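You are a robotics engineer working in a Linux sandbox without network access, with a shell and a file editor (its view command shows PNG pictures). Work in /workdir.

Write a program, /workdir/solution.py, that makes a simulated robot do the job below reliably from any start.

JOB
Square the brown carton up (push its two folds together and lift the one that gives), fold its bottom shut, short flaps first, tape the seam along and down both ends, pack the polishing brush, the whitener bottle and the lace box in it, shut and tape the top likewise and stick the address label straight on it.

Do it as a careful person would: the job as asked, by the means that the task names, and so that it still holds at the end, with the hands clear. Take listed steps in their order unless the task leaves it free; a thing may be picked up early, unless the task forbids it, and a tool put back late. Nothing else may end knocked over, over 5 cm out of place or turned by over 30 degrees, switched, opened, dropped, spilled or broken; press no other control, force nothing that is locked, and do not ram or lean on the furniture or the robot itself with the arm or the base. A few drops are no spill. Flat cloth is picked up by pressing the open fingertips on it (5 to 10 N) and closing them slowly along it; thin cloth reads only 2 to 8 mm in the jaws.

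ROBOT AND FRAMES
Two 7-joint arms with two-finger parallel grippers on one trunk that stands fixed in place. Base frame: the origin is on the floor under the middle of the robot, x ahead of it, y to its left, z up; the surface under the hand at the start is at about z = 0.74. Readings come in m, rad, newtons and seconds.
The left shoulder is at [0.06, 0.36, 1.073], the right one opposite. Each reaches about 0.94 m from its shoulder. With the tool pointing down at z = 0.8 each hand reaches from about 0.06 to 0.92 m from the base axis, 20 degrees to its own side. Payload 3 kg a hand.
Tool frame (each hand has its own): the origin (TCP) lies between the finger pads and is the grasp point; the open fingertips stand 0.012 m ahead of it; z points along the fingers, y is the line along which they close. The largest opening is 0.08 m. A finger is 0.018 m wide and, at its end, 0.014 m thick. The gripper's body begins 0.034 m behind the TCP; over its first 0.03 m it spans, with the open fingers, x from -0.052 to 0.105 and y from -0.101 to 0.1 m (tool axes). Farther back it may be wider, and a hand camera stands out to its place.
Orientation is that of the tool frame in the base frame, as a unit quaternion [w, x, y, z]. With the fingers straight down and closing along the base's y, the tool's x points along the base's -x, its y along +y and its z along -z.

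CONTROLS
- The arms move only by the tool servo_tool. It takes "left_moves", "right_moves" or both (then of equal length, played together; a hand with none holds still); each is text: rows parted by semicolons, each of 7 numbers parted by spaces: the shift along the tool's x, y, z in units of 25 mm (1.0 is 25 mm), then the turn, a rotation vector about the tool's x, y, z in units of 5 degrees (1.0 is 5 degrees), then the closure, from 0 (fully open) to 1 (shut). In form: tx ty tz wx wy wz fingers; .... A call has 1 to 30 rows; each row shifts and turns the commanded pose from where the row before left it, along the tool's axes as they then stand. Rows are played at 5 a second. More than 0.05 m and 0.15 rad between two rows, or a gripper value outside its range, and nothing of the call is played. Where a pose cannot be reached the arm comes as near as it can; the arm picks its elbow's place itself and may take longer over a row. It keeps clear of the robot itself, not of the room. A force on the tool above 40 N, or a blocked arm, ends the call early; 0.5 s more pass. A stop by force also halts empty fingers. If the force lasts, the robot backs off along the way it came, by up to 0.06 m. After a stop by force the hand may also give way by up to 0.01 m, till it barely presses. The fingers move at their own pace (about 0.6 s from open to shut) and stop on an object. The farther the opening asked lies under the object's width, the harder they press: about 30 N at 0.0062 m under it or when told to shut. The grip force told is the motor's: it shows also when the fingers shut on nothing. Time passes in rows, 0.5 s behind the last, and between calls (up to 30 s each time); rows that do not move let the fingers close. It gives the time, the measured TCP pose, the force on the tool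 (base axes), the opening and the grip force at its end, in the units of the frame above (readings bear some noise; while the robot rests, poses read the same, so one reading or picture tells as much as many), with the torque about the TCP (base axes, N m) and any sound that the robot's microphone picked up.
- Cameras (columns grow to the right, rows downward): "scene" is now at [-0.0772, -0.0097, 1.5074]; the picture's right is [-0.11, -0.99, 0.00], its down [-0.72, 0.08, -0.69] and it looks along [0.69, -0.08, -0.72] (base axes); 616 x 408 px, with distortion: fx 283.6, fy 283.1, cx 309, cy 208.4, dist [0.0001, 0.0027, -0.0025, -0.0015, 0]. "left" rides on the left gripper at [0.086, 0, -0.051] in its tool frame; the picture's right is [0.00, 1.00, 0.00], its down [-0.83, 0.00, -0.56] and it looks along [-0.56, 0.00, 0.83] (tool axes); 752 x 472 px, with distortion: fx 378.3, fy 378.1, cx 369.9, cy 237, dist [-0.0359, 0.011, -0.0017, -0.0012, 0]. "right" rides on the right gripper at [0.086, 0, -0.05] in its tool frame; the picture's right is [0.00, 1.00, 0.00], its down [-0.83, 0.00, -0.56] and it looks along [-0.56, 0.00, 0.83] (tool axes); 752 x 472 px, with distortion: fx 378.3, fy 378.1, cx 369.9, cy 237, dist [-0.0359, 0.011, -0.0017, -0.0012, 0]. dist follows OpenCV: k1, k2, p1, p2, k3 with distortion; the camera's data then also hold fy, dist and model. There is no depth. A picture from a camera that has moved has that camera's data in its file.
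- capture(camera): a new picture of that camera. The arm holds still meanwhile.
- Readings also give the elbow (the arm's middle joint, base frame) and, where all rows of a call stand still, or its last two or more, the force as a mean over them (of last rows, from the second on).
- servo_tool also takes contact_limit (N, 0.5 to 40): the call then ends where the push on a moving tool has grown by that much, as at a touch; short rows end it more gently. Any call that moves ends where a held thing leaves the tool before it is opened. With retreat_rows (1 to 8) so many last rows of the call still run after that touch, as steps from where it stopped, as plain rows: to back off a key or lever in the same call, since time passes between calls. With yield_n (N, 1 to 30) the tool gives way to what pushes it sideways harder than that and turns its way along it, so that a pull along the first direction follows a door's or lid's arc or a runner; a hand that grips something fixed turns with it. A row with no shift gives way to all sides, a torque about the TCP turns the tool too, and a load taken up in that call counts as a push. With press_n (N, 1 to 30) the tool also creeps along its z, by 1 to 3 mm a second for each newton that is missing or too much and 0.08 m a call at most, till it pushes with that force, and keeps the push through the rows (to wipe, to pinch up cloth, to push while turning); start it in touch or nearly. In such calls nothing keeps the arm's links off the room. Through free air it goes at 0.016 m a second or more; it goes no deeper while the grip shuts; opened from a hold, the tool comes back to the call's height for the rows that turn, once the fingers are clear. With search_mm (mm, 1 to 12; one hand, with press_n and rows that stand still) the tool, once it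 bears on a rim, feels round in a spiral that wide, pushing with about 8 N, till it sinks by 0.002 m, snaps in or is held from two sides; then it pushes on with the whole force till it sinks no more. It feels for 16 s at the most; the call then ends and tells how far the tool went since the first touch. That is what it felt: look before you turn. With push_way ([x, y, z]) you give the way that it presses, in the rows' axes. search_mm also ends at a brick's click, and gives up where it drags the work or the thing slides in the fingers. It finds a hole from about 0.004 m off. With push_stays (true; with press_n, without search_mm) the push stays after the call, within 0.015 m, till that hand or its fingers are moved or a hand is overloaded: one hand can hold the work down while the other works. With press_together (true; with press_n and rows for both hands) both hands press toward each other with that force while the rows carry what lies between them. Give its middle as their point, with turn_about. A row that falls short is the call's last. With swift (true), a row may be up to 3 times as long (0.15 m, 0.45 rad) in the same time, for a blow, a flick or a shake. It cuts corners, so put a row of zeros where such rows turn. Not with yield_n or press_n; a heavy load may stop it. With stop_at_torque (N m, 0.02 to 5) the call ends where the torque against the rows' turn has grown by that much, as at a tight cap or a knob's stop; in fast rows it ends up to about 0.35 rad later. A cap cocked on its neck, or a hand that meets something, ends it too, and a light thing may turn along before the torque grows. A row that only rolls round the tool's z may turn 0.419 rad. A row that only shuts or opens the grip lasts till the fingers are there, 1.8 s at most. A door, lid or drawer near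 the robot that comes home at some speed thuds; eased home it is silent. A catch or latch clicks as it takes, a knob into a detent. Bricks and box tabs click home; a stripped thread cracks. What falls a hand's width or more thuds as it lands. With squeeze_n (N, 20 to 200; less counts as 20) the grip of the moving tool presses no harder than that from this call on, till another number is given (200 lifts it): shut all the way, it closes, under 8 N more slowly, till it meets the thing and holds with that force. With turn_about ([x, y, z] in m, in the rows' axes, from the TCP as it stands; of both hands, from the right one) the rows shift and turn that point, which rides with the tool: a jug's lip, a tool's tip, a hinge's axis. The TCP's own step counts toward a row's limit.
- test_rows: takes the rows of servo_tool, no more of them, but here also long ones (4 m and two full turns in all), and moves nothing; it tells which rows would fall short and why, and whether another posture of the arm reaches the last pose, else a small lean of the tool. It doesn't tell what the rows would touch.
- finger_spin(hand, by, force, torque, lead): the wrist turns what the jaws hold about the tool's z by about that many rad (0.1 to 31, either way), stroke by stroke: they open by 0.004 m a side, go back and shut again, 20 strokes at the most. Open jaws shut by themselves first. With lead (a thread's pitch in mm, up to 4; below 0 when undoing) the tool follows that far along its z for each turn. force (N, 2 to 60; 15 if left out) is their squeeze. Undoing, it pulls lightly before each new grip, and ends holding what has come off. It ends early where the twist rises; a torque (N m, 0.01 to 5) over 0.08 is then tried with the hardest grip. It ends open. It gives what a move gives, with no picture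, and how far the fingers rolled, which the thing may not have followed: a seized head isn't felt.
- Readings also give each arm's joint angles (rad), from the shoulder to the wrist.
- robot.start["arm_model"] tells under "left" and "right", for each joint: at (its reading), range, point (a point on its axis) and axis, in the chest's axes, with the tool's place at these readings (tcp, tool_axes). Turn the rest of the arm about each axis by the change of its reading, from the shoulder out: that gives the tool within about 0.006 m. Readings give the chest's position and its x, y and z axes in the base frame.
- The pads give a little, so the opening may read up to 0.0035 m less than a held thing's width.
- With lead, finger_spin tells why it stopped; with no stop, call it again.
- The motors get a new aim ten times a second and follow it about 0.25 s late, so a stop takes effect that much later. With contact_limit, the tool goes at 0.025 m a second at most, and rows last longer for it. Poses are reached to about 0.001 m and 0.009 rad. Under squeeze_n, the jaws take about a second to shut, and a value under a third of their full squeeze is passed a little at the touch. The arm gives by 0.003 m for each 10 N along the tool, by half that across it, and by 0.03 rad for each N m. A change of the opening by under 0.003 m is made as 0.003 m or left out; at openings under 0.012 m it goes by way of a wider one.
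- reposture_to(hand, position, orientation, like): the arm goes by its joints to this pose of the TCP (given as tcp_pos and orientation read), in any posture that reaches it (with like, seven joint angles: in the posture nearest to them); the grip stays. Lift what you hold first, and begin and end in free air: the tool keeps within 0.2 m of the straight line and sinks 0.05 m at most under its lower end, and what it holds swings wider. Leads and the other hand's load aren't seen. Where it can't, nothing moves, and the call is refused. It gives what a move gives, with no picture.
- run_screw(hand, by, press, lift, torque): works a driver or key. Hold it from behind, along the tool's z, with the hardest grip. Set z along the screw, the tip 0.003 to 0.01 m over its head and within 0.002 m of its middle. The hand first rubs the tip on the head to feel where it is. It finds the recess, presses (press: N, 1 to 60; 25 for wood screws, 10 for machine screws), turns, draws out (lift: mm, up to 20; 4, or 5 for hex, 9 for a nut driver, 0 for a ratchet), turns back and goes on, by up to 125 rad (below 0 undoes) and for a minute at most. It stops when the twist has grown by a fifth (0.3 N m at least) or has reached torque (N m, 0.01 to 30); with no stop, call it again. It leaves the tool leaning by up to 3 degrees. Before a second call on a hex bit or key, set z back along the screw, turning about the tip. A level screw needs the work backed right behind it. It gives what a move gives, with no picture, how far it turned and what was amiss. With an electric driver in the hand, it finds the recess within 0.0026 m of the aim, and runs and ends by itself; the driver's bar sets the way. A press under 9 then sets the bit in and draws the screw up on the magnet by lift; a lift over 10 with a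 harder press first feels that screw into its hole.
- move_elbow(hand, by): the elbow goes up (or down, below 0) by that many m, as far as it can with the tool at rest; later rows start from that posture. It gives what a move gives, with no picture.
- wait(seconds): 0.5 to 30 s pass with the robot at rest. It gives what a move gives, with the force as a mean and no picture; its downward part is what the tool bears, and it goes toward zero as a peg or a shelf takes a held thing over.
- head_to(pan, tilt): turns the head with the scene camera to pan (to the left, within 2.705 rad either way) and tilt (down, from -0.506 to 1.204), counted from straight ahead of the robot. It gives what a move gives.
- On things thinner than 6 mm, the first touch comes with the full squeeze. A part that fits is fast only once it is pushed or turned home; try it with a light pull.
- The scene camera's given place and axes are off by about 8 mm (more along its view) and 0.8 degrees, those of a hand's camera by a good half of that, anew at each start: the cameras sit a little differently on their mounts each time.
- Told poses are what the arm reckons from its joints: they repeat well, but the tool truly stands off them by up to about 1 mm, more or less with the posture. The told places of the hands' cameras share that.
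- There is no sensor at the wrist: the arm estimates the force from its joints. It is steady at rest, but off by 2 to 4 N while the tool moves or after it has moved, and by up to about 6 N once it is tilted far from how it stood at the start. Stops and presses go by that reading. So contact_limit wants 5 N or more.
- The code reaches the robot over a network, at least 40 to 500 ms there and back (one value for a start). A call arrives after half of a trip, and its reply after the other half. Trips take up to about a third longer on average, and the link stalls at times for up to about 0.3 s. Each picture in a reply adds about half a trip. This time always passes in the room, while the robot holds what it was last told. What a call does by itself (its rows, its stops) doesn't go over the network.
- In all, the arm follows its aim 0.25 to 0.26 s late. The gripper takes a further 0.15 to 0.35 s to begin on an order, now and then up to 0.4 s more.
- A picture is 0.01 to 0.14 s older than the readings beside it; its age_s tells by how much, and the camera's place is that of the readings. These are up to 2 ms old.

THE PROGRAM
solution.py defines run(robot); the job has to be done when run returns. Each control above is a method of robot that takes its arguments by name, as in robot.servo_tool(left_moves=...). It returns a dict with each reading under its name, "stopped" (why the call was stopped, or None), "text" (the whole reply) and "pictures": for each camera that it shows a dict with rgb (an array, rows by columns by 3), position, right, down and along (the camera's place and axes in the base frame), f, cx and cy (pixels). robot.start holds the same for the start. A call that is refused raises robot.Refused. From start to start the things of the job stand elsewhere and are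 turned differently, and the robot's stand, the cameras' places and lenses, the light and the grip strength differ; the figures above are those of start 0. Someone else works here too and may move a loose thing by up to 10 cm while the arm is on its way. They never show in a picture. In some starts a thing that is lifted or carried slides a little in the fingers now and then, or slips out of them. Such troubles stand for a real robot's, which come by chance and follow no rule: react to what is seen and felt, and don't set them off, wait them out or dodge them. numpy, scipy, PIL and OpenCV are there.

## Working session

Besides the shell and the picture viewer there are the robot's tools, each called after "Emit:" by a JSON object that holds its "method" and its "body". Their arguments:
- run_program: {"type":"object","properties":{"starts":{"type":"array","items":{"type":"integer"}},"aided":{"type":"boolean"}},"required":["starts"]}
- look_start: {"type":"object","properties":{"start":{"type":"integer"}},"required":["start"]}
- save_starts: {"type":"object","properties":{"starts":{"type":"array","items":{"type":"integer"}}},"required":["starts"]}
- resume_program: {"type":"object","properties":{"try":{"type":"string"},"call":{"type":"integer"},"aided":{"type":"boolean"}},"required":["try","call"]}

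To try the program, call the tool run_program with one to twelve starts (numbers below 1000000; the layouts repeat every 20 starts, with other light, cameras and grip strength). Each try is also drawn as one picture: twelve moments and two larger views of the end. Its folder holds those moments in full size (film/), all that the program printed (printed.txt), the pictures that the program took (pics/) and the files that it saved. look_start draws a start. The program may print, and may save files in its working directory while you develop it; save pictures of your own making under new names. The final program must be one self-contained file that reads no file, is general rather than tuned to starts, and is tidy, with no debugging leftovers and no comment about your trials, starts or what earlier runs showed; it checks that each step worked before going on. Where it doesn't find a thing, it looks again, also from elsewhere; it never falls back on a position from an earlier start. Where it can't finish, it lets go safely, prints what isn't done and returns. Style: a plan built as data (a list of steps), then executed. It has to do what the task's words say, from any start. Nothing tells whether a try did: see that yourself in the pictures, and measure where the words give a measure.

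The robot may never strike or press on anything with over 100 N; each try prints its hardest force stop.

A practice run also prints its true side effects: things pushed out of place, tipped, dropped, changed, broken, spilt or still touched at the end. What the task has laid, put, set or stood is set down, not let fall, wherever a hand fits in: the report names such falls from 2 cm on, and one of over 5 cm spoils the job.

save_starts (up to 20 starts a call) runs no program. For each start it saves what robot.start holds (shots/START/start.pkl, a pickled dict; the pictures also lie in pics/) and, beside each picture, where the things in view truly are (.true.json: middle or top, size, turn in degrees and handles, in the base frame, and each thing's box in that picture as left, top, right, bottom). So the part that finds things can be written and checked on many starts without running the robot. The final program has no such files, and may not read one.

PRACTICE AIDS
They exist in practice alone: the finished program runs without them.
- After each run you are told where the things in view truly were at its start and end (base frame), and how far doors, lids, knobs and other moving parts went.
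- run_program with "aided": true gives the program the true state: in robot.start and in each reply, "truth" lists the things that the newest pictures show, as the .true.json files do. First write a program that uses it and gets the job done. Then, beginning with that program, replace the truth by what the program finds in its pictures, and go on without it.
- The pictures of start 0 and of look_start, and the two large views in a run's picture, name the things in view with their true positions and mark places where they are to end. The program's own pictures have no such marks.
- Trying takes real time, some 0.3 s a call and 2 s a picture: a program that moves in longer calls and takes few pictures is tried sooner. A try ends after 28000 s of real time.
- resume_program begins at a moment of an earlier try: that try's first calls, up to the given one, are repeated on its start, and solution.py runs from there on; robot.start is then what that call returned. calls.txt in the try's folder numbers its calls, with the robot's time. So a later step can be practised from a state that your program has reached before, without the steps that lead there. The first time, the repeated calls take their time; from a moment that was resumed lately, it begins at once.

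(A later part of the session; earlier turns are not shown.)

```bash
cd /workdir && cat parts/50_ways.py
```

```text
# ---------------------------------------------------------------- ways to set the carton up

def shut_tips(point, normal, R):
    """The pose in which the shut fingertips touch a surface at a point."""
    own = np.abs(normal @ R)
    return placed(point + normal * (0.009 * own[0] + 0.014 * own[1]), R, TIP * Z, 0.0)


def with_hover(poses, height, gap=None):
    """The poses, begun and ended from above."""
    return [shifted(poses[0], height * Z, gap), *poses, shifted(poses[-1], height * Z, gap)]


def glide(first, last, steps):
    """Cartons evenly spaced from after the first up to the last."""
    return [first.with_numbers(first.numbers() + (last.numbers() - first.numbers()) * k / steps)
            for k in range(1, steps + 1)]


def dragging_ways(path):
    """The spread fingertips press on the flat carton and draw it along."""
    ways = []
    for yaw, (along, across) in itertools.product(range(0, 360, 45), ((0, 0), (0.06, 0), (-0.06, 0), (0, -0.06))):
        poses = [placed(c.middle + along * c.along + across * c.across + (TABLE + 0.002) * Z,
                        tool_axes(-Z, heading(c.yaw + yaw)), TIP * Z, OPEN) for c in path]
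        ways.append(Way(with_hover(poses, 0.08), cost=2 * math.hypot(along, across)))
    return ways


def opening_ways(carton, hand):
    """The fingertips' edges push the two folds together; the right one follows its fold up and back."""
    outward, lean = (-carton.along, 6) if hand == "left" else (carton.along, 8)
    R = tool_axes(leaning(outward, lean), -carton.along)
    poses = []
    for k, shear in enumerate((2, 2, 5, 8, 14, 21, 30, 40, 50, 60, 70, 80, 89, 75, 60, 45, 35, 25, 25)):
        squeeze = np.interp(k, (0, 1, 3, 6, 17, 18), (-0.012, 0.007, 0.0055, 0.001, 0.001, -0.011))
        fold = np.interp(shear, (2, 90), (0, 0.02)) - (LENGTH + WIDTH) / 2
        if hand == "left":
            stop = max(CARD * sin(shear), (CARD - 0.0612 * cos(shear)) / sin(shear) + 0.0368)
            along, up = fold - stop + squeeze, np.interp(k, (6, 9), (0.003, 0.006))
        else:
            along, up = fold + LENGTH + WIDTH * cos(shear) - squeeze, 0.003 + WIDTH * sin(shear)
        edge = vec(-0.009 if hand == "left" else 0.009, 0, TIP)
        poses.append(placed(carton.middle + along * carton.along + (TABLE + up) * Z, R, edge, 0.0))
    return [Way(with_hover(poses, 0.11))]


def standing_ways(carton, goal):
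    """One finger hooks under the upper layer's near flap; the hand tips the tube up, pinches it and sets it down."""
    span = HEIGHT + 2 * FLAP
    pivot = carton.middle + carton.across * span / 2 + TABLE * Z
    lip = -carton.across * span + (CARD + WIDTH * sin(carton.shear)) * Z
    drag = goal.at(0, WIDTH * sin(goal.shear) / 2, FLAP) - (pivot + turn(-carton.along, 90) @ lip)
    ways = []
    for camera, pitch, skew, along in itertools.product((1, -1), (40, 50), (-15, 0, 30), (0, 0.05)):
        def hold(angle, gap, by=0.0 * Z):
            R = tool_axes(leaning(-carton.across, 90 - max(angle, pitch)), -camera * carton.along) @ turn(Y, skew)
            point = pivot + turn(-carton.along, angle) @ lip + along * carton.along + by
            return placed(point, R, vec(0, -camera * gap / 2, -0.013 + 0.0002 * abs(skew)), gap)

        poses = [hold(0, 0.05, by) for by in (0.1 * Z - 0.05 * carton.across, -0.01 * Z - 0.035 * carton.across, -0.01 * Z)]
        poses += [hold(angle, 0.05) for angle in (0, 10, 20, 28, 35)]
        poses += [hold(35, gap) for gap in (0.04, 0.03, 0.02, 0.01, 0)]
        poses += [hold(35 + 55 * k, 0, k * (drag + 0.008 * Z)) for k in np.linspace(0, 1, 7)[1:]]
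        poses += [hold(90, 0, drag)]
        poses += [poses[-1]._replace(gap=0.04), shifted(poses[-1], 0.08 * Z, 0.04)]
        ways.append(Way(poses, cost=0.01 * (pitch - 40) + 0.003 * abs(skew) + 2 * along))
    return ways


def pinching_ways(path, hand):
    """The hand pinches a short flap of the standing carton and goes along with it through a path."""
    lifts = [0] + [0.003] * (len(path) - 2) + [0]
    off_corner = np.interp(path[0].shear, (20, 50), (0.045, 0))
    ways = []
    for end in (1, -1):
        for camera in (1, -1):
            poses = []
            for carton, lift in zip(path, lifts):
                run = heading(carton.yaw + carton.shear)
                point = carton.at(end * LENGTH / 2, 0, 0.06 + lift) + end * (cross(run, Z) * CARD / 2 - run * off_corner)
                poses.append(Pose(point, tool_axes(-Z, camera * run), 0.0))
            poses = [poses[0]._replace(gap=0.04), *poses, poses[-1]._replace(gap=0.04)]
            ways.append(Way(with_hover(poses, 0.07), end if hand == "left" else -end))
    return ways


def caging_ways(path, hand):
    """The open fingers straddle a corner of a carton whose flaps are folded, and go along with it through a path."""
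    ways = []
    for (end, side), (lean, camera) in itertools.product(itertools.product((1, -1), repeat=2), ((0, 1), (20, 1), (0, -1))):
        poses = []
        for carton, off in ((path[0], 0.016), *((carton, -0.002) for carton in path), (path[-1], 0.016)):
            out = unit(end * carton.along + side * carton.across)
            point = carton.at(end * (LENGTH / 2 + CARD), side * (WIDTH / 2 + CARD), -0.02) + (off - 0.035) * out
            poses.append(placed(point, tool_axes(leaning(out, lean), camera * out), vec(-0.009 * camera, 0, TIP), 0.07))
        if camera > 0 or path[0].shut:
            ways.append(Way(with_hover(poses, 0.08), (end + 2 * side) * (1 if hand == "left" else -1)))
    return ways


# ---------------------------------------------------------------- ways to pick things up

Grip = namedtuple("Grip", "point axes width")
ROLLER, ROLLER_RADIUS = vec(0.142, -0.0495, TABLE + 0.03), 0.012
GRIPS = {
    BOX: [Grip(vec(0.006 * camera, 0, TABLE + 0.021), tool_axes(-Z, camera * X), 0.048) for camera in (1, -1)],
    BRUSH: [Grip(vec(-0.014 * camera, 0, TABLE + 0.029), tool_axes(-Z, camera * X), 0.042) for camera in (1, -1)],
    BOTTLE: [Grip((TABLE + 0.068) * Z, tool_axes(leaning(heading(a), 20), heading(a)), 0.028) for a in range(0, 360, 30)],
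    GUN: [Grip(vec(x, -0.017, ROLLER[2]), tool_axes(leaning(-X, tilt), camera * X), 0.022)
          for x, tilt, camera in ((-0.034, 25, 1), (-0.032, 14, -1))],
}
BULKS = {
    BOX: [(x, 0, 0.015, 0.03) for x in (-0.02, 0.02)],
    BRUSH: [(x, 0, 0.019, 0.03) for x in (-0.04, 0, 0.04)],
    BOTTLE: [(0, 0, 0.025, 0.03)],
    GUN: [*((0.036 + 0.028 * cos(a), 0.01 + 0.028 * sin(a), 0.03, 0.031) for a in range(0, 360, 60)),
          *((*ROLLER[:2], z, 0.013) for z in (0.015, 0.045)), (0.105, -0.028, 0.03, 0.026),
          *((x, -0.017, 0.03, 0.018) for x in (-0.08, -0.11, -0.138))],
}


def load_of(name, grip):
    """Balls that cover a thing, in the axes of the tool that holds it."""
    balls = np.array(BULKS[name])
    return (balls[:, :3] + TABLE * Z - grip.point) @ grip.axes, balls[:, 3]


def fetching_ways(pose, grips):
    """The hand comes down on a thing that stands at a pose."""
    holds = [Pose(posed(grip.point, pose), turn(Z, pose[2]) @ grip.axes, min(grip.width + 0.036, 0.072)) for grip in grips]
    return [Way([shifted(hold, 0.11 * Z), hold], note=grip) for hold, grip in zip(holds, grips)]


def sliding_ways(top, by):
    """The shut fingers press on a thing's top and slide it along."""
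    return [Way(with_hover([placed(point - 0.003 * Z, tool_axes(-Z, heading(yaw)), TIP * Z, 0.0) for point in (top, top + by)], 0.08))
            for yaw in range(0, 360, 30)]


# ---------------------------------------------------------------- ways to shut and tape it

HANDOVER, RESUME = 6, 9
TOP_GIVE, WALL_PUSH = 0.006, 6.5


def short_flap_ways(carton, hand):
    """The open hand's inner finger folds a short flap in and down, then creases it against its wall."""
    line = [(-0.025, 0.125), (-0.025, 0.065), (-0.01, 0.065), (0.015, 0.055), (0.03, 0.04), (0.04, 0.02), (0.042, 0),
            (0.042, -0.038), (0.026, -0.038), (0.042, -0.038), (0.042, 0.02), (0.03, 0.125)]
    ways = []
    for end in (1, -1):
        out = end * carton.along
        for side in (1, -1):
            R = tool_axes(-Z, side * carton.across * cos(20) + out * sin(20))
            inner = vec(0, -0.047 * np.sign(R[:, 1] @ out), TIP)
            poses = [placed(carton.at(end * (LENGTH / 2 - d), 0, z - 0.003), R, inner, OPEN) for d, z in line]
            ways.append(Way(poses, end if hand == "left" else -end))
    return ways


def long_flap_ways(carton, hand):
    """The shut fingers push a long flap over from outside, press it and lift off."""
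    line = [(0, 0.125, 0.03), (0, 0.066, 0.03), (0, 0.066, 0.004), (15, 0.066, 0), (35, 0.06, 0), (60, 0.052, 0),
            (78, 0.045, 0), (92, 0.042, 0), (50, 0.052, 0.004), (25, 0.08, 0.02), (0, 0.125, 0.03)]
    ways = []
    for side in (1, -1):
        out = side * carton.across
        holds = [(tool_axes(leaning(out, lean), turn(Z, yaw) @ out), 0.004 * abs(lean - 20) + 0.003 * abs(yaw))
                 for lean in (0, 15, 30, 45) for yaw in (-30, 0, 30)]
        for end in (1, -1):
            for skew in (0, 30, 60):
                towards = end * carton.along * cos(skew) + out * sin(skew)
                holds.append((tool_axes(leaning(towards, 24), towards), 0.15))
        for R, cost in holds:
            poses = []
            for angle, radius, off in line:
                normal = out * cos(angle) + Z * sin(angle)
                point = carton.at(0, side * WIDTH / 2, 0) + radius * (Z * cos(angle) - out * sin(angle))
                poses.append(shut_tips(point + normal * (CARD + off), normal, R))
            ways.append(Way(poses, side if hand == "left" else -side, cost))
    return ways


def tape_ways(carton, grip):
    """The gun's roller runs up one end wall, along the seam and down the other end wall, clearing the corners."""
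    end, r = LENGTH / 2 + CARD, ROLLER_RADIUS
    wall, top = end + r - 0.012, r - TOP_GIVE
    ways = []
    for way in (1, -1):
        travel = way * carton.along
        for first, last, cost in ((-10, 66, 0), (3, 62, 0.1)):
            line = [(-end - 0.05, 0.04, first), (-end - 0.03, -0.058, first), (-wall, -0.058, first),
                    (-wall, r + 0.012, first), (-end + 0.008, top, first / 2), (-end + 0.004, top, first / 2),
                    (-0.06, top, 8), (-0.02, top, 16), (0.02, top, 24), (0.06, top - 0.001, 33),
                    (end - 0.003, top - 0.001, 48), (end + 0.028, r, 50), (end + 0.028, -0.014, last),
                    (wall, -0.014, last), (wall, 0, last), (wall, -0.056, last),
                    (end + 0.035, -0.055, last), (end + 0.07, 0.06, 35)]
            poses = []
            for along, up, lean in line:
                x, y = leaning(travel, lean), leaning(travel, 90 + lean)
                axes = np.column_stack([x, y, cross(x, y)])
                roller = carton.at(way * along, 0, CARD + up)
                poses.append(Pose(roller + axes @ (grip.point - ROLLER), axes @ grip.axes, 0.0))
            ways.append(Way(poses, way, cost, grip))
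    return ways


def holding_ways(carton, way):
    """At the seam's far end each fingertip takes a long flap down, closing in as the flap does."""
    ways = []
    for yaw, lean, camera in itertools.product((0, 12, -12, 24, -24), (0, 25, 45), (1, -1)):
        towards = way * heading(carton.yaw + yaw)
        R = tool_axes(leaning(towards, lean), camera * towards)
        ways.append(Way([placed(carton.at(way * (0.1 - 0.04 * abs(sin(yaw))), 0, up), R,
                                vec(camera * 0.009 * bool(lean), 0, TIP), gap)
                         for up, gap in ((0.09, OPEN), (0.052, OPEN), (0.025, 0.063), (CARD, 0.058))], cost=0.005 * abs(yaw)))
    return ways


def steadying_ways(carton, way):
    """The shut fingers press on the top, behind the gun or beside its track."""
    ways = []
    for along, across in ((-0.05, 0), (-0.1, 0), (-0.1, 0.06), (-0.1, -0.06), (-0.04, 0.06), (0.03, -0.072)):
        for azimuth, (lean, camera) in itertools.product(range(0, 360, 45), ((20, 0), (20, 90), (45, 180))):
            R = tool_axes(leaning(heading(azimuth), lean), heading(azimuth + camera))
            pose = shut_tips(carton.at(way * along, way * across, CARD), Z, R)
            ways.append(Way([shifted(pose, up * Z) for up in (0.05, 0.015, 0)], cost=abs(along) + 5 * abs(across)))
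    return ways


def inspecting_ways(carton, way):
    """The hand's camera looks at one end of the seam and the wall below it."""
    ways = []
    for yaw, slant, camera in itertools.product((0, 25, -25), (48, 36, 24), (1, -1)):
        out = way * heading(carton.yaw + yaw)
        eye = carton.at(way * 0.09, 0, 0) - 0.28 * leaning(out, slant)
        pose = placed(eye, tool_axes(leaning(out, slant - 30 * camera), camera * out), CAMERA, OPEN)
        ways.append(Way([pose], cost=0.004 * abs(yaw) + 0.015 * (48 - slant)))
    return ways


def turning_line(carton, out):
    """Points on the axis that the carton is rolled about, beside one wall, with the roll that goes with each."""
    half = np.abs(carton.frame()[1].T @ out) @ (LENGTH / 2, WIDTH / 2, 0) + CARD
    before, after, clamp = RIM[BOTTOM_UP] - 0.072, TABLE + 0.075, -0.005
    line = [(0.035, before + 0.12, 0), (0.016, before, 0), (clamp, before, 0), (clamp, before + 0.03, 0)]
    line += [(clamp, 0.99, roll) for roll in range(0, 181, 30)]
    line += [(clamp, after + 0.02, 180), (clamp, after - 0.001, 180), (0.016, after, 180), (0.04, after + 0.1, 180)]
    return [(carton.middle + (half + off) * out + z * Z, roll) for off, z, roll in line]


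def rolling_ways(carton, out):
    """The spread fingertips lie nearly flat on a wall, where alone they have a hold, and roll the carton over."""
    ways = []
    for sense, level in itertools.product((1, -1), (30, 90, 150)):
        poses = []
        for point, roll in turning_line(carton, out):
            lean = np.interp(roll, (level - 30, level + 30), (11, -11))
            R = turn(out, sense * roll) @ tool_axes(leaning(out, 90 - lean), -Z)
            poses.append(placed(point + 0.009 * abs(sin(lean)) * out, R, TIP * Z, 0.05))
        ways.append(Way(poses))
    return ways


def backing_ways(carton, out):
    """The edge of the shut fingertips is the pivot on the opposite wall."""
    ways = []
    for (lean, camera), swivel in itertools.product(((42, -1), (26, -1), (26, 1)), (0, 35, -35, 65, -65)):
        R = turn(out, swivel) @ tool_axes(leaning(out, 90 - lean), camera * Z)
        ways.append(Way([placed(point - 0.006 * Z, R, vec(0.009 * camera, 0, TIP), 0.0)
                         for point, _ in turning_line(carton, out)], cost=0.002 * abs(swivel)))
    return ways


# ---------------------------------------------------------------- ways to pack it

ENTRY = [(0, 0.012, 0.259, 10, 0), (0, 0.012, 0.142, 10, 0), (0, 0.028, 0.138, 10, 0), (0.006, 0.027, 0.104, 5, 5)]
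STOWAGE = {
    BOX: (-1, -1, [*ENTRY, (0.028, 0.0265, 0.064, 0, 18), (0.028, 0.0265, 0.044, 0, 18), (0.028, 0.0265, 0.034, 0, 18)]),
    BRUSH: (1, 1, [*ENTRY, (0.033, 0.0265, 0.064, 0, 18), (0.033, 0.0265, 0.049, 0, 18), (0.021, 0.0265, 0.043, 0, 11),
                   (0.021, 0.0265, 0.036, 0, 11)]),
    BOTTLE: (-1, 1, [(0, 0.052, 0.294, -20, 0), (0, 0.052, 0.159, -20, 0), (0, 0.041, 0.149, -20, 0),
                     (0.022, 0.042, 0.124, -20, 7), (0.023, 0.045, 0.088, -20, 7), (0.018, 0.045, 0.083, -20, 0),
                     (0.018, 0.045, 0.073, -20, 0)]),
}


def stowing_ways(carton, name):
    """The hand barely fits the carton, so first one side of it and then the other passes the flaps' edges.

    The things end close together in the middle, where the short flaps do not sweep.
    """
    end, side, line = STOWAGE[name]
    poses = []
    for along, across, height, pitch, roll in line:
        R = turn(-end * carton.across, roll) @ tool_axes(leaning(side * carton.across, pitch), -side * carton.across)
        poses.append(Pose(carton.at(end * along, side * across, TABLE + height - RIM[UPRIGHT]), R, 0.0))
    return [Way(poses + [shifted(poses[-1], up * Z, GRIPS[name][0].width + 0.016) for up in (0.04, 0.19)])]


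# ---------------------------------------------------------------- ways to label it

LABEL_LENGTH, LABEL_TAB = 0.114, 0.03
LABEL_LOAD = (np.array([(x, 0, z) for x in (-0.02, 0.02) for z in (0.04, 0.09)]), np.full(4, 0.025))


def by_the_tab(root, ahead, pitch, camera, gap):
    """The pose in which the fingers have the label's tab between them, with the tab's root at a point."""
    return placed(root, tool_axes(leaning(-ahead, 90 - pitch), camera * cross(Z, ahead)), (TIP + 0.016) * Z, gap)


def peeling_ways(pose, camera):
    """The fingers take the tab that overhangs the feeder and draw it up and forward."""
    ahead = heading(pose[2])
    root = posed(vec(LABEL_TAB - LABEL_LENGTH / 2, 0, TABLE + 0.075), pose)
    line = [(-0.04, 0.08, 0.04), (-0.035, -0.006, 0.04), (0, -0.006, 0.04), (0, 0, 0.02), (0, 0, 0), (0.036, 0.073, 0),
            (0.036, 0.16, 0)]
    return [Way([by_the_tab(root + far * ahead + up * Z, ahead, 42, camera, gap) for far, up, gap in line])]


def laying_ways(carton, camera):
    """The hanging label's far end goes down first and the rest bends after it; then the fingers slide off the tab."""
    ways = []
    for way in (1, -1):
        ahead, end = way * carton.along, carton.at(way * LABEL_LENGTH / 2, -0.041, CARD + 0.002)
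        line = [(40, 49, 0.06), (40, 49, 0.002), (43, 40, 0), (47, 30, 0), (52, 20, 0), (58, 11, 0)]
        poses = [by_the_tab(end + up * Z - (LABEL_LENGTH - LABEL_TAB) * leaning(-ahead, 90 - slope), ahead, pitch, camera, 0.0)
                 for pitch, slope, up in line]
        poses += [shifted(poses[-1], up * Z - back * poses[-1].R[:, 2], 0.012) for up, back in ((0, 0), (0.002, 0.025), (0.06, 0.04))]
        ways.append(Way(poses))
    return ways


def dabbing_ways(carton, pose):
    """The shut fingers press the label down along its middle and at its corners. A stroke would drag the carton."""
    spots = [(x, 0) for x in (0, -0.023, -0.046, 0.023, 0.046)] + [(x, y) for x in (0.046, -0.046) for y in (0.022, -0.022)]
    ways = []
    for yaw, lean in itertools.product(range(0, 360, 90), (0, 25)):
        R = tool_axes(leaning(heading(pose[2] + yaw), lean), heading(pose[2] + yaw))
        poses = [shut_tips(posed(vec(x, y, RIM[carton.stance] + CARD), pose), Z, R) for x, y in spots]
        ways.append(Way(with_hover(poses, 0.07), cost=0.01 * lean))
    return ways
```

```bash
cd /workdir && cat parts/60_bench.py parts/70_steps.py parts/71_handle.py
```

```text
# ---------------------------------------------------------------- what is known of the workplace

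def blocks_of(name, pose):
    """Blocks that cover a thing where it stands."""
    def block(x, y, yaw, length, width, height):
        return upright_block(posed(vec(x, y, 0), pose), pose[2] + yaw, length, width, TABLE, TABLE + height)

    if name == GUN:
        return ([block(0.036, 0.011, yaw, 0.104, 0.06, 0.058) for yaw in (0, 60, 120)]
                + [block(-0.088, -0.017, 0, 0.135, 0.035, 0.048), block(0.115, -0.03, -30, 0.09, 0.04, 0.058)])
    if name == LEAFLET:
        axes = turn(Z, pose[2]) @ turn(Y, 19)
        return [Block(posed(TABLE * Z, pose) + axes @ vec(0.074, 0, 0.15), axes, vec(0.08, 0.215, 0.16))]
    return [block(*{BOX: (0, 0, 0, 0.085, 0.048, 0.03), BRUSH: (0, 0, 0, 0.12, 0.042, 0.038),
                    BOTTLE: (0, 0, 0, 0.04, 0.04, 0.071), LABEL: (0.014, 0, 0, 0.142, 0.12, 0.076)}[name])]


def looking_ways(target, gap):
    """The hand's camera circles over a point."""
    ways = []
    for first in range(0, 360, 45):
        poses = []
        for azimuth in range(first, first + 151, 30):
            R = tool_axes(leaning(heading(azimuth), -17), heading(azimuth))
            poses.append(placed(target - 0.34 * leaning(heading(azimuth), 17), R, CAMERA, gap))
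        ways.append(Way(poses))
    return ways


def for_both(ways, *arguments):
    return {hand: ways(*arguments, hand) for hand in HANDS}


class Bench:
    """The robot's knowledge of the table and what is on it, and the means to keep that up to date."""

    def __init__(self, robot):
        self.robot = robot
        self.hands = Hands(robot)
        self.planner = self.hands.planner
        self.mounts = {camera: np.zeros(6) for camera in ("scene", *HANDS)}
        self.table, self.fixed = None, []
        self.carton, self.maybe = None, []
        self.things, self.held, self.rated = {}, {}, {}

    @property
    def edge(self):
        return self.table.centre[0] - self.table.half[0]

    def blocks(self, *without):
        """Everything that is not to be touched."""
        return self.fixed + [block for name, pose in self.things.items() if name not in without
                             for block in blocks_of(name, pose)]

    def everything(self):
        return self.blocks() + ([self.carton.block()] if self.carton else [])

    # looking

    def view(self, camera="scene"):
        return View(self.robot.capture(camera=camera)["pictures"][camera], self.mounts[camera], self.hands.all_balls())

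    def free(self, view):
        """Where a picture shows the table's top, hidden neither by the arms nor by the carton."""
        floor = view.on_level(view.rays, TABLE)
        free = (view.arm_depth > 2) & (np.abs(floor - self.table.centre)[..., :2] < self.table.half[:2] - 0.004).all(2)
        if self.carton and self.carton.shear > 10:
            free &= ~grown(shape_of(view, view.project(self.carton.panels())), 2)
        return free

    def sight(self, view, name, near=None, seen=0.7):
        """The best sighting of a thing, or None."""
        for s in sightings(view, KINDS[name], self.free(view)):
            if s.match > 0.66 and s.seen > seen and (near is None or math.dist(s.pose[:2], near[:2]) < 0.16):
                return s
        return None

    def note_room(self, view):
        """Walls behind and to the right of the table, cupboards behind the robot, and the leaflets."""
        self.table = table_top(view)
        right = self.table.centre[1] - self.table.half[1]
        self.fixed = [upright_block((self.edge + 1.2, 0), 0, 1, 4, 0, 2.5),
                      upright_block((0.5, right - 0.52), 0, 4, 1, 0, 2.5),
                      upright_block((self.edge - 0.96, right - 0.05), 0, 1, 1, 0, 2.5)]
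        for s in sightings(view, KINDS[LEAFLET], self.free(view)):
            if s.match > 0.73 and s.seen > 0.15 and s.pose[0] > self.edge + 0.3 and abs(s.pose[2]) < 40:
                self.fixed += blocks_of(LEAFLET, s.pose)

    def aim_head(self, pan=0.0, tilt=0.0):
        self.hands.now = self.robot.head_to(pan=math.atan2(-0.1, self.edge + 0.3) + pan,
                                            tilt=math.atan2(0.7, self.edge + 0.28) + tilt)

    def review(self, view):
        """Notes the new places of things that have been moved, and names them."""
        moved = []
        for name, pose in self.things.items():
            s = self.sight(view, name, pose, seen=0.6)
            if s and math.dist(s.pose[:2], pose[:2]) > 0.012:
                self.things[name] = s.pose
                moved.append(name)
        return moved

    def fit_carton(self, view, guesses, reach):
        fits = [refine_carton(view, guess) for guess in search_carton(view, guesses, reach)]
        return max(fits, key=lambda fit: fit[1], default=(None, 0))

    def expect(self, likeliest, *others):
        """Notes the states that the next move may leave the carton in."""
        self.maybe = [likeliest, self.carton, *others]
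        self.carton = likeliest

    def locate(self):
        """Clears the view and finds the carton and the loose things anew."""
        self.hands.park(self.everything())
        view = self.view()
        carton, score = self.fit_carton(view, self.maybe, 0.035)
        if score < 0.8:
            turned = [c._replace(yaw=c.yaw + yaw) for c in self.maybe for yaw in range(-24, 25, 6)]
            carton, score = max((carton, score), self.fit_carton(view, turned, 0.12), key=lambda fit: fit[1])
        if score < 0.65:
            raise Trouble("the carton is not to be made out")
        self.carton, self.maybe = carton, [carton]
        self.review(view)
        return carton

    def recheck(self):
        """Makes sure that nothing was moved while the arms were on their way."""
        view = self.view()
        shifts = np.array([(x, y, 0) for x in np.arange(-0.11, 0.111, 0.005) for y in np.arange(-0.11, 0.111, 0.005)])
        scores = carton_scores(view, self.carton, shifts)
        here = scores[np.linalg.norm(shifts, axis=1) < 0.008].max()
        moved = self.review(view) + ["carton"] * bool(scores.max() > max(here + 0.1, 0.6))
        if moved:
            raise Trouble("moved meanwhile: " + ", ".join(moved))

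    # reaching

    def choose(self, ways, bulk=(), without=(), each=12, close=()):
        """The merit and the best choice for each hand that has ways; another hand is taken as parked."""
        rated = {}
        for h in ways:
            rated[h] = self.planner.rate(h, ways[h], self.blocks(*without), bulk, self.hands.load[h], each, close)
            if not rated[h]:
                return 0, None
        if len(rated) == 2:
            return self.planner.pair(rated["left"], rated["right"])
        merit, choice = beside(rated[h], *self.hands.parked_balls(OTHER[h]))
        return merit, choice and {h: choice}

    def choose_either(self, ways, **options):
        return max((self.choose({h: ways}, **options) for h in HANDS), key=lambda rated: rated[0])

    def pickings(self, name, hand, carton, moved=0 * X):
        """The good choices with which a hand can pick a thing up beside the carton, the best first."""
        key = (name, hand, repr(self.things), repr(moved))
        if key not in self.rated:
            ways = fetching_ways(self.things[name] + moved, GRIPS[name])
            choices = self.planner.rate(hand, ways, self.blocks(name), each=THOROUGH)
            self.rated[key] = varied([choice for choice in choices if choice.merit > 0.4], 40)
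        block = carton.block()
        return [choice for choice in self.rated[key] if clearance(*choice.balls, [block]).min() > 0.008]

    def take_up(self, rated, busy=None):
        """Brings the hands to the beginnings of their chosen ways. Gives the ways' poses."""
        if not rated[1]:
            raise Trouble("the arms cannot reach there")
        self.hands.take_up(rated[1], self.everything(), busy)
        return {h: choice.way.poses for h, choice in rated[1].items()}

    def begin(self, rated):
        """Takes up the chosen ways, sets the fingers and looks once more."""
        tracks = self.take_up(rated)
        self.hands.play(tracks, 0, 1, hold=2)
        self.recheck()
        return tracks

# ---------------------------------------------------------------- the steps

def find_things(bench):
    """Finds the loose things with the head's camera, turning the head where one is missing."""
    seen = {}
    for pan, tilt in ((0, 0), (0.3, 0), (-0.3, 0), (0, 0.25), (0, -0.25)):
        bench.aim_head(pan, tilt)
        view = bench.view()
        if not seen:
            bench.note_room(view)
        for name in (*GOODS, LABEL, GUN):
            if not seen.get(name):
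                seen[name] = bench.sight(view, name, seen=0.5)
        if all(seen.values()):
            if pan or tilt:
                bench.aim_head()
            bench.things = {name: s.pose for name, s in seen.items()}
            return seen
    raise Trouble("not found: " + ", ".join(name for name in seen if not seen[name]))


def survey(bench):
    """Finds everything, and sets the three cameras right against each other on the loose things."""
    hands = bench.hands
    bench.note_room(View(bench.robot.start["pictures"]["scene"], bench.mounts["scene"], hands.all_balls()))
    hands.park(bench.blocks())
    seen = {name: [s] for name, s in find_things(bench).items()}
    for hand, names in (("left", (*GOODS, LABEL)), ("right", (GUN,))):
        places = np.array([bench.things[name][:2] for name in names])
        target = vec(*(places.min(0) + places.max(0)) / 2, TABLE + 0.04)
        poses = bench.take_up(bench.choose({hand: looking_ways(target, OPEN)}))[hand]
        for part in (poses[:1], poses[1:4], poses[4:]):
            hands.move(hand, *part, swing=0.145, hold=1)
            view = bench.view(hand)
            for name in names:
                seen[name] += filter(None, [bench.sight(view, name, bench.things[name])])
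    hands.park(bench.blocks())
    view = bench.view()
    for name, first in list(bench.things.items()):
        again = bench.sight(view, name, first, seen=0.5)
        if len(seen[name]) < 3 or not again or math.dist(again.pose[:2], first[:2]) > 0.008:
            del seen[name]
            continue
        seen[name] = [s._replace(pose=vec(*s.pose[:2], first[2] + wrap(s.pose[2] - first[2], SYMMETRY[name])))
                      for s in seen[name] + [again]]
    if GUN not in seen or len(seen) < 3:
        raise Trouble("too few things were seen from all sides")
    poses = calibrate(seen, bench.mounts)
    bench.things = {name: poses[name] if name in poses else getattr(bench.sight(view, name, seen=0.5), "pose", pose)
                    for name, pose in bench.things.items()}
    bench.note_room(view)
    between_y = (bench.things[LABEL][1] + bench.things[GUN][1]) / 2
    guesses = [Carton(LYING, bench.edge + 0.2, between_y, yaw, 2) for yaw in range(-135, -44, 3)]
    bench.carton, score = bench.fit_carton(view, guesses, 0.16)
    if score < 0.7:
        raise Trouble("the flat carton is not to be seen")
    bench.maybe = [bench.carton]

def take(bench, hand, name, pickings, squeeze):
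    """Picks a thing up from the table, after a last look at it from above."""
    hands, pose = bench.hands, bench.things[name]
    merit, choice = beside(pickings, *hands.parked_balls(OTHER[hand]))
    bench.begin((merit, choice and {hand: choice}))
    seen = bench.sight(bench.view(hand), name, pose, seen=0.3)
    if not seen:
        raise Trouble(f"the {name} is not under the hand")
    print(name, 'seen', seen.pose - pose, seen.match, seen.seen, file=bench.robot.log)
    change = vec(*(seen.pose - pose)[:2], wrap(seen.pose[2] - pose[2], SYMMETRY[name]))
    if np.linalg.norm(change[:2]) > 0.008 or abs(change[2]) > 8:
        bench.things[name] = seen.pose
        raise Trouble(f"the {name} has been moved")
    grip, pose = choice.way.note, pose + change * (seen.seen > 0.85)
    hold = fetching_ways(pose, [grip])[0].poses[1]
    hands.move(hand, shifted(hold, 0.055 * Z), step=0.015)
    if hands.move(hand, hold, step=0.005, hold=1, contact_limit=10):
        raise Trouble(f"the {hand} hand met something above the {name}")
    hands.grip({hand: 0}, hold=6, squeeze_n=squeeze)
    if abs(hands.gap(hand) - grip.width) > 0.005:
        raise Trouble(f"the {hand} hand missed the {name}")
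    del bench.things[name]
    bench.held[hand], hands.load[hand] = (name, grip, pose), load_of(name, grip)
    hands.shift(hand, 0.11 * Z, step=0.015)


def put_back(bench, hand, aside=0 * X):
    """Sets what a hand holds down where it was taken from, or aside from there."""
    hands = bench.hands
    name, grip, pose = bench.held[hand]
    pose = pose + aside
    hover, hold = bench.take_up(bench.choose({hand: fetching_ways(pose, [grip])}, [bench.carton.block()], each=THOROUGH))[hand]
    hands.alight({hand: hold._replace(gap=0)})
    hands.grip({hand: hold.gap})
    del bench.held[hand]
    bench.things[name], hands.load[hand] = pose, NO_LOAD
    hands.move(hand, hover, step=0.025)


def lift_aside(bench, hand, name, pickings, by):
    take(bench, hand, name, pickings, GENTLE)
    put_back(bench, hand, by)


def slide_aside(bench, rated):
    hands = bench.hands
    tracks = bench.begin(rated)
    hands.alight({h: poses[1] for h, poses in tracks.items()})
    hands.play(tracks, 2, 3, step=0.003, hold=1)
    hands.play(tracks, 3)
    bench.locate()


def way_aside(bench, name, carton, suits):
    """The move that shifts one of the goods by the shortest free way that suits, or None. The bottle is lifted, others slid."""
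    pose, bulk = bench.things[name], [carton.block()]
    block, = blocks_of(name, pose)
    others = bench.blocks(name) + bulk
    needed = min(0.008, clearance(points_of(block), 0.0, others) - 0.001)
    shifts = sorted(itertools.product((0.03, 0.045, 0.06, 0.08, 0.11), range(0, 360, 30)),
                    key=lambda shift: shift[0] * (1 + abs(sin(shift[1]))))
    for by in (far * heading(pose[2] + way) for far, way in shifts):
        swept = np.concatenate([points_of(block) + k * by for k in (0.3, 0.6, 1)])
        if clearance(swept, 0.0, others) < needed or pose[0] + by[0] < bench.edge + 0.045 or not suits(by):
            continue
        if name == BOTTLE:
            for hand in HANDS:
                grips = [choice.way.note for choice in bench.pickings(name, hand, carton, by)]
                pickings = [c for c in bench.pickings(name, hand, carton) if any(c.way.note is grip for grip in grips)]
                if pickings:
                    return partial(lift_aside, bench, hand, name, pickings, by)
        else:
            rated = bench.choose_either(sliding_ways(block.centre + block.half * Z, by), bulk=bulk, without=[name])
            if rated[0] > 0.3:
                return partial(slide_aside, bench, rated)
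    return None
```

```bash
cd /workdir && cat parts/72_square.py parts/74_shut.py
```

```text
def best_of(candidates, rate, patience=250):
    """The best of the first candidates: the more have been rated, the less is enough. `rate` is told the merit to beat."""
    best = (0, None)
    for tried, candidate in enumerate(itertools.islice(candidates, 3 * patience)):
        best = max(best, (rate(candidate, best[0]), candidate), key=lambda rated: rated[0])
        if best[0] > np.interp(tried, (0, patience), (0.9, 0.25)):
            break
    return best


def slides(bench):
    """Free paths along which the flat carton can be slid, the shortest first."""
    carton, blocks = bench.carton, bench.blocks()
    outline = carton._replace(x=0, y=0, yaw=0).points()
    needed = min(0.012, carton.room(blocks) - 0.001)
    queue, met = [(0, (0, 0, 0), [])], {(0, 0, 0)}
    while queue:
        far, cell, path = heapq.heappop(queue)
        here = carton.with_numbers(carton.numbers() + np.pad(vec(0.015, 0.015, 5) * cell, (0, 5)))
        room = clearance(posed(outline, here[1:4]), 0.0, blocks)
        if room < needed or here.x < bench.edge + 0.07 or far > 0.35:
            continue
        if room > 0.012:
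            yield path + [here]
        for step in itertools.product((-1, 0, 1), repeat=3):
            beyond = tuple(np.add(cell, step))
            if beyond not in met:
                met.add(beyond)
                heapq.heappush(queue, (far + 0.015 * np.linalg.norm(step), beyond, path + [here]))


def opened(flat):
    x, y, _ = flat.middle - 0.003 * flat.along
    return flat._replace(x=x, y=y, shear=22)


def standing_plan(bench, carton, each):
    """The merit, the choice and the goal for standing the lying carton up where both hands can reach it."""
    best = (0, None, None)
    for aside, further in itertools.product((0, math.copysign(0.05, carton.y), math.copysign(0.1, carton.y)), (0, 0.05, -0.05)):
        goal = Carton(BOTTOM_UP, *(carton.middle + further * carton.across + aside * carton.along)[:2], carton.yaw, 30)
        if best[0] < 0.7 and goal.room(bench.blocks()) > 0.02 and goal.overhang(bench.edge) < -0.01:
            reach = 1.5 * bench.choose(for_both(pinching_ways, [goal, goal]), [goal.body()], each=2 * each)[0]
            if reach > best[0]:
                merit, choices = bench.choose_either(standing_ways(carton, goal), each=each)
                best = max(best, (min(merit, reach), choices, goal), key=lambda plan: plan[0])
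    return best


def opening_merit(bench, flat, to_beat=0):
    if min(flat.x - 0.1, flat.x - flat.along[0] * (LENGTH + WIDTH) / 2) < bench.edge:
        return 0
    merit = bench.choose(for_both(opening_ways, flat), each=6)[0]
    return min(merit, standing_plan(bench, opened(flat), each=3)[0]) if merit > to_beat else 0


def slide_clear(bench):
    """Slides the flat carton to where the hands can open it and stand it up, moving goods aside where they hem it in."""
    hands = bench.hands

    def rate(path, to_beat):
        merit = opening_merit(bench, path[-1], to_beat)
        return min(merit, 2 * bench.choose_either(dragging_ways(path), each=3)[0]) if merit > to_beat else 0

    def room(name, by=0 * X):
        return bench.carton.room(blocks_of(name, bench.things[name] + by))

    for attempt in range(7):
        if bench.carton.shear > 15 or opening_merit(bench, bench.carton) > 0.45:
            return
        merit, path = best_of(slides(bench), rate, 1000)
        moves = (way_aside(bench, name, bench.carton, lambda by: room(name, by) > room(name) + 0.05)
                 for name in sorted(GOODS, key=room) if merit < 0.45 and attempt < 4 and room(name) < 0.12)
        move = next(filter(None, moves), None)
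        if move:
            move()
        elif not path:
            break
        elif len(path) == 1:
            return
        else:
            tracks = bench.begin(bench.choose_either(dragging_ways(path)))
            bench.expect(path[-1], *path[1:-1:3])
            hands.alight({h: poses[1] for h, poses in tracks.items()})
            hands.play(tracks, 2, -1, step=0.012, swing=0.05, hold=1)
            hands.play(tracks, -1)
            bench.locate()
    raise Trouble("there is no room to open the carton")


def open_carton(bench):
    hands, flat = bench.hands, bench.carton
    if flat.shear > 15:
        return
    tracks = bench.begin(bench.choose(for_both(opening_ways, flat), each=THOROUGH))
    bench.expect(opened(flat), *(opened(flat)._replace(shear=shear) for shear in (10, 15, 20, 30, 35, 40)))
    hands.play(tracks, 1, 2, step=0.025, hold=1)
    hands.play(tracks, 2, 3, step=0.004, hold=1)
    hands.play(tracks, 3, 7, step=0.005)
    hands.play(tracks, 7, 14, step=0.012, hold=8)
    hands.play(tracks, 14, -1, step=0.012)
    hands.play(tracks, -1)
    if bench.locate().shear < 15:
        raise Trouble("the carton did not open")


def stand_up(bench):
    hands, lying = bench.hands, bench.carton
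    if lying.stance != LYING:
        return
    *rated, goal = standing_plan(bench, lying, THOROUGH // 3)
    tracks = bench.begin(rated)
    bench.expect(goal, *(goal._replace(shear=shear) for shear in (18, 24, 36, 42, 50)))
    hands.play(tracks, 1, 4, step=0.02)
    hands.play(tracks, 4, 13, step=0.012, hold=3)
    check_pinch(hands, tracks)
    hands.play(tracks, 13, -2, step=0.015, hold=2)
    hands.play(tracks, -2, -1, hold=3)
    hands.play(tracks, -1)
    if bench.locate().stance == LYING:
        raise Trouble("the carton did not stand up")


def check_pinch(hands, tracks):
    for hand in tracks:
        if hands.aim[hand].gap == 0 and not 0.0012 < hands.gap(hand) < 0.007:
            raise Trouble(f"the {hand} hand missed the flap")


def carry(bench, rated, goal, hold_at=None):
    """Takes hold of the standing carton and draws it along the chosen ways."""
    hands = bench.hands
    tracks = bench.begin(rated)
    bench.expect(goal, *(goal._replace(shear=shear) for shear in (66, 74, 82, 98, 106)))
    if hands.play(tracks, 1, 2, step=0.005, contact_limit=20):
        raise Trouble("a hand came down on the carton")
    hands.play(tracks, 2, 3, step=0.005, hold=4)
    check_pinch(hands, tracks)
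    if hold_at:
        hands.play(tracks, 3, 3 + hold_at, step=0.015, swing=0.1, hold=5)
    hands.play(tracks, 3 + (hold_at or 0), -2, step=0.015, swing=0.1, hold=2)
    hands.play(tracks, -2, -1, hold=3)
    hands.play(tracks, -1)
    return bench.locate()


def places_near(bench, carton, reach, yaws):
    """Free places for the standing carton, the nearest first."""
    steps = np.arange(-reach, reach + 0.001, 0.025)
    places = [carton._replace(x=carton.x + x, y=carton.y + y, yaw=carton.yaw + yaw) for x in steps for y in steps for yaw in yaws]
    places.sort(key=lambda c: math.dist(c[1:3], carton[1:3]) + 0.001 * abs(c.yaw - carton.yaw))
    return (c for c in places if c.overhang(bench.edge) < -0.012 and c.room(bench.blocks()) > 0.02)


def true_up(bench):
    """Shears the standing carton past the square by as much as it springs back."""
    spring = 45
    for _ in range(4):
        carton = bench.carton
        if abs(carton.shear - 90) < 2.5:
            return
        peak = 90 + math.copysign(spring, 90 - carton.shear)

        def plan(square, each):
            sheared = square._replace(shear=peak)
            path = [carton, *glide(carton, square, 5), *glide(square, sheared, 4), *glide(sheared, square, 4)]
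            if min(c.room(bench.blocks()) for c in path[2:]) < 0.012 or max(c.overhang(bench.edge) for c in path) > 0.01:
                return 0, None
            return bench.choose(for_both(pinching_ways, path), bulk=[carton.body()], each=each)

        places = places_near(bench, carton._replace(shear=90), 0.1, (0, -15, 15, -30, 30))
        place = best_of(places, lambda place, to_beat: plan(place, 6)[0], 100)[1]
        if not place:
            raise Trouble("there is no room to square the carton")
        carry(bench, plan(place, THOROUGH), place, hold_at=9)
    raise Trouble("the carton does not stay square")


def folding_plan(bench, carton, ways, each):
    return bench.choose(for_both(ways, carton), [carton.body()], each=each // 3, close=[carton.block()])


def fold_short_flaps(bench):
    hands, carton = bench.hands, bench.carton
    if max(carton.flaps[::2]) > 20:
        return
    tracks = bench.begin(folding_plan(bench, carton, short_flap_ways, THOROUGH))
    bench.expect(*(carton._replace(flaps=(carton.flaps[0], a, carton.flaps[2], b)) for a in (96, 76) for b in (96, 76)))
    hands.play(tracks, 1, 2, step=0.025)
    hands.play(tracks, 2, 7, step=0.01)
    hands.play(tracks, 7, 9, step=0.004)
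    hands.wait(8)
    if max(hands.pose(hand).p[2] - hands.aim[hand].p[2] for hand in HANDS) > 0.005:
        raise Trouble("something is in the way of a short flap")
    hands.play(tracks, 9, step=0.025)
    if min(bench.locate().flaps[1::2]) < 60:
        raise Trouble("the short flaps do not stay down")


def fold_long_flaps(bench):
    hands, carton = bench.hands, bench.carton
    if min(carton.flaps[::2]) > FOLDED:
        return
    tracks = bench.begin(folding_plan(bench, carton, long_flap_ways, THOROUGH))
    bench.expect(*(carton._replace(flaps=(angle, 90, angle, 90)) for angle in (48, 38, 58, 25)))
    hands.play(tracks, 1, 3, step=0.02)
    hands.play(tracks, 3, 8, step=0.008)
    hands.wait(5)
    hands.play(tracks, 8, step=0.02)
    if min(bench.locate().flaps[::2]) <= FOLDED:
        raise Trouble("the long flaps do not stay folded")


def tape_plan(bench, carton, each, to_beat=0):
    """The merit, the gun's way, and the other hand's ways to hold the carton ahead of the gun and behind it."""
    shut, blocks = carton._replace(flaps=SHUT), bench.blocks(GUN)
    pickings = bench.pickings(GUN, "right", carton)
    guns = [choice for grip in GRIPS[GUN] if any(picking.way.note is grip for picking in pickings)
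            for choice in bench.planner.rate("right", tape_ways(shut, grip), blocks, [shut.block()], load_of(GUN, grip), each)]
    holds, best = {}, (to_beat, None)
    for gun in varied(sorted(guns, key=lambda choice: -choice.merit), 8):
        way, (centres, radii) = gun.way.side, gun.balls
        rated = [(gun.merit, gun)]
        for phase, ways in ((slice(HANDOVER + 1), holding_ways), (slice(RESUME, None), steadying_ways)):
            if min(merit for merit, _ in rated) > best[0]:
                if (way, ways) not in holds:
                    holds[way, ways] = bench.planner.rate("left", ways(shut, way), blocks, [shut.block()], each=each // 8 + 1)
                rated.append(beside(holds[way, ways], centres[phase], radii))
        merits, choices = zip(*rated)
        if min(merits) > best[0]:
            best = min(merits), choices
    return best if best[1] else (0, None)


def shutting_merit(bench, carton, to_beat, each=20):
    merit = tape_plan(bench, carton, each, to_beat)[0]
    for ways in (short_flap_ways, long_flap_ways):
        if merit > to_beat and min(carton.flaps[::2]) <= FOLDED:
            merit = min(merit, folding_plan(bench, carton, ways, each)[0])
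    return merit


def work_places(bench):
    """Free places for the standing carton, those first that mostly suit both arms: ahead and aslant."""
    places = [bench.carton._replace(x=bench.edge + x, y=y, yaw=bench.carton.yaw + wrap(yaw - bench.carton.yaw, 180), shear=90)
              for x in np.arange(0.11, 0.32, 0.03) for y in np.arange(-0.36, 0.05, 0.04) for yaw in range(0, 180, 10)]
    places.sort(key=lambda c: math.hypot(c.x - 0.5, c.y + 0.18) + 0.003 * abs(wrap(c.yaw - 25, 180)))
    return (c for c in places if c.overhang(bench.edge) < 0.01 and c.room(bench.blocks()) > 0.02)


def carrying_plan(bench, place, each):
    """The carton is drawn by its short flaps while they stand, by one alone once it cannot shear, else by two corners."""
    carton = bench.carton
    steps = 2 + round(math.dist(carton[1:3], place[1:3]) / 0.06 + abs(place.yaw - carton.yaw) / 20)
    path = [carton, *glide(carton, place, steps)]
    if min(c.room(bench.blocks()) for c in path[1:]) < 0.012:
        return 0, None
    if max(carton.flaps) > 15:
        return bench.choose(for_both(caging_ways, path), each=each)
    ways = for_both(pinching_ways, path)
    if carton.stance == UPRIGHT:
        return bench.choose_either(ways["left"], bulk=[carton.body()], each=each)
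    return bench.choose(ways, bulk=[carton.body()], each=each)


def make_room(merit_of, wanted, bench):
    """Brings the standing carton to where the arms can do the coming work on it."""
    def rate(place, to_beat):
        merit = merit_of(bench, place, to_beat)
        return min(merit, 2 * carrying_plan(bench, place, 4)[0]) if merit > to_beat else 0

    for enough in (wanted, 0.3, 0.2, 0.1):
        here = merit_of(bench, bench.carton, 0, THOROUGH)
        if here > enough:
            return
        merit, place = best_of(work_places(bench), rate)
        if merit > here:
            carry(bench, carrying_plan(bench, place, THOROUGH), place)
        elif here > 0.1:
            return
    raise Trouble("there is no place to work on the carton")


def press_down(bench, choice):
    """The left hand comes down on the carton's top while the right one stays where it is."""
    hands = bench.hands
    hands.grip({"left": choice.way.poses[0].gap})
    hover, near, *down = bench.take_up((choice.merit, {"left": choice}), busy="right")["left"]
    hands.move("left", near, step=0.02)
    hands.move("left", *down, shifted(down[-1], -0.01 * Z), step=0.005, hold=1)
    if not -0.0085 < hands.pose("left").p[2] - down[-1].p[2] < 0.006:
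        raise Trouble("the left hand does not rest on shut flaps")
    return hover


def roll_on_wall(hands, poses, grip, inward):
    """Leads the roller against a wall till the wrist feels the push or the gun gives in the fingers, then along the wall."""
    lever = cross(poses[0].R @ grip.axes.T @ (ROLLER - grip.point), -inward)
    hands.move("right", shifted(poses[0], -0.021 * inward), step=0.004, hold=1)
    free, gap = hands.torque("right"), hands.gap("right")
    for depth in np.arange(-0.015, 0.013, 0.002):
        hands.move("right", shifted(poses[0], depth * inward), step=0.003, hold=1)
        if (hands.torque("right") - free) @ lever > WALL_PUSH * lever @ lever or hands.gap("right") > gap + 0.0005:
            break
    hands.move("right", *(shifted(pose, depth * inward) for pose in poses[1:]), step=0.005, hold=1)


def tape_seam(bench):
    hands, carton = bench.hands, bench.carton
    merit, choices = tape_plan(bench, carton, THOROUGH)
    if not choices:
        raise Trouble("the tape gun cannot be led over the carton")
    gun, ahead, behind = choices
    grip, travel = gun.way.note, gun.way.side * carton.along
    take(bench, "right", GUN, [c for c in bench.pickings(GUN, "right", carton) if c.way.note is grip], FIRM)
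    tracks = bench.take_up((merit, {"right": gun}))
    bench.recheck()
    hover = press_down(bench, ahead)
    bench.expect(carton._replace(shear=90, flaps=SHUT))
    hands.play(tracks, 1, 2, step=0.02)
    roll_on_wall(hands, tracks["right"][2:4], grip, travel)
    longer = hands.feel_down("right", tracks["right"][4], 0.016, 0.02) - TOP_GIVE
    tracks = {"right": [shifted(pose, -longer * pose.R @ grip.axes.T @ X) for pose in tracks["right"]]}
    hands.play(tracks, 4, HANDOVER + 1, step=0.008, swing=0.05)
    hands.move("left", hover, step=0.02)
    hands.park(bench.everything(), busy="right")
    hands.play(tracks, HANDOVER + 1, RESUME + 1, step=0.008, swing=0.05)
    hover = press_down(bench, behind)
    hands.play(tracks, RESUME + 1, -5, step=0.008, swing=0.05)
    roll_on_wall(hands, tracks["right"][-5:-2], grip, -travel)
    hands.play(tracks, -2, step=0.02)
    hands.move("left", hover, step=0.02)
    put_back(bench, "right")
    if not bench.locate().shut:
        raise Trouble("the tape does not hold the flaps")
    check_tape(bench)


def check_tape(bench):
    """Looks with a hand's camera whether the tape runs along each half of the seam and down its end."""
    carton = bench.carton
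    for way in (1, -1):
        rated = bench.choose_either(inspecting_ways(carton, way), bulk=[carton.block()])
        view = bench.view(*bench.take_up(rated))
        seam = [carton.at(way * along, 0, CARD) for along in np.arange(0, 0.115, 0.01)]
        wall = [carton.at(way * (LENGTH / 2 + CARD), 0, -down) for down in np.arange(0.01, 0.045, 0.008)]
        points = np.array(seam + wall)
        bare = view.shows(points) & (view.sample(cv2.dilate(view.redness, np.ones((5, 5))), view.project(points)) < 0.22)
        if bare.sum() > 1:
            raise Trouble("there are gaps in the tape")


def turning_plan(bench, carton, each):
    """The merit and the choices for rolling the carton over between the hands, where it stands."""
    best = (0, None)
    for wall, hand in itertools.product(range(4), HANDS):
        out = heading(carton.yaw + 90 * wall)
        thick, radius = (WIDTH, 0.17) if wall % 2 else (LENGTH, 0.145)
        swept = upright_block(carton.middle, bearing(out), thick, 2 * radius, 0.99 - radius, 0.99 + radius)
        if out[1] * (1 if hand == "left" else -1) > -0.3 and clearance(points_of(swept), 0.0, bench.blocks()) > 0.005:
            ways = {hand: rolling_ways(carton, out), OTHER[hand]: backing_ways(carton, -out)}
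            best = max(best, bench.choose(ways, bulk=[carton.block(), swept], each=each), key=lambda rated: rated[0])
    return best


def turning_merit(bench, carton, to_beat, each=20):
    return 1 if carton.stance == UPRIGHT else turning_plan(bench, carton, each // 2)[0]


def turn_over(bench):
    hands, carton = bench.hands, bench.carton
    if carton.stance == UPRIGHT:
        return
    tracks = bench.begin(turning_plan(bench, carton, THOROUGH))
    lengthwise = abs((tracks["left"][1].p - tracks["right"][1].p) @ carton.along) > WIDTH
    bench.expect(Carton(UPRIGHT, carton.x, carton.y, carton.yaw + 180 * lengthwise))
    hands.play(tracks, 1, 2, step=0.02)
    hands.play(tracks, 2, 3, step=0.004, hold=2)
    hands.play(tracks, 3, 5, step=0.015, hold=1)
    hands.play(tracks, 5, 11, swing=0.11)
    hands.play(tracks, 11, 12, step=0.02)
    hands.play(tracks, 12, 13, step=0.004, hold=1)
    hands.play(tracks, 13, 14, step=0.005)
    hands.play(tracks, 14, step=0.02)
    if bench.locate().stance != UPRIGHT:
        raise Trouble("the carton was not turned over")
```

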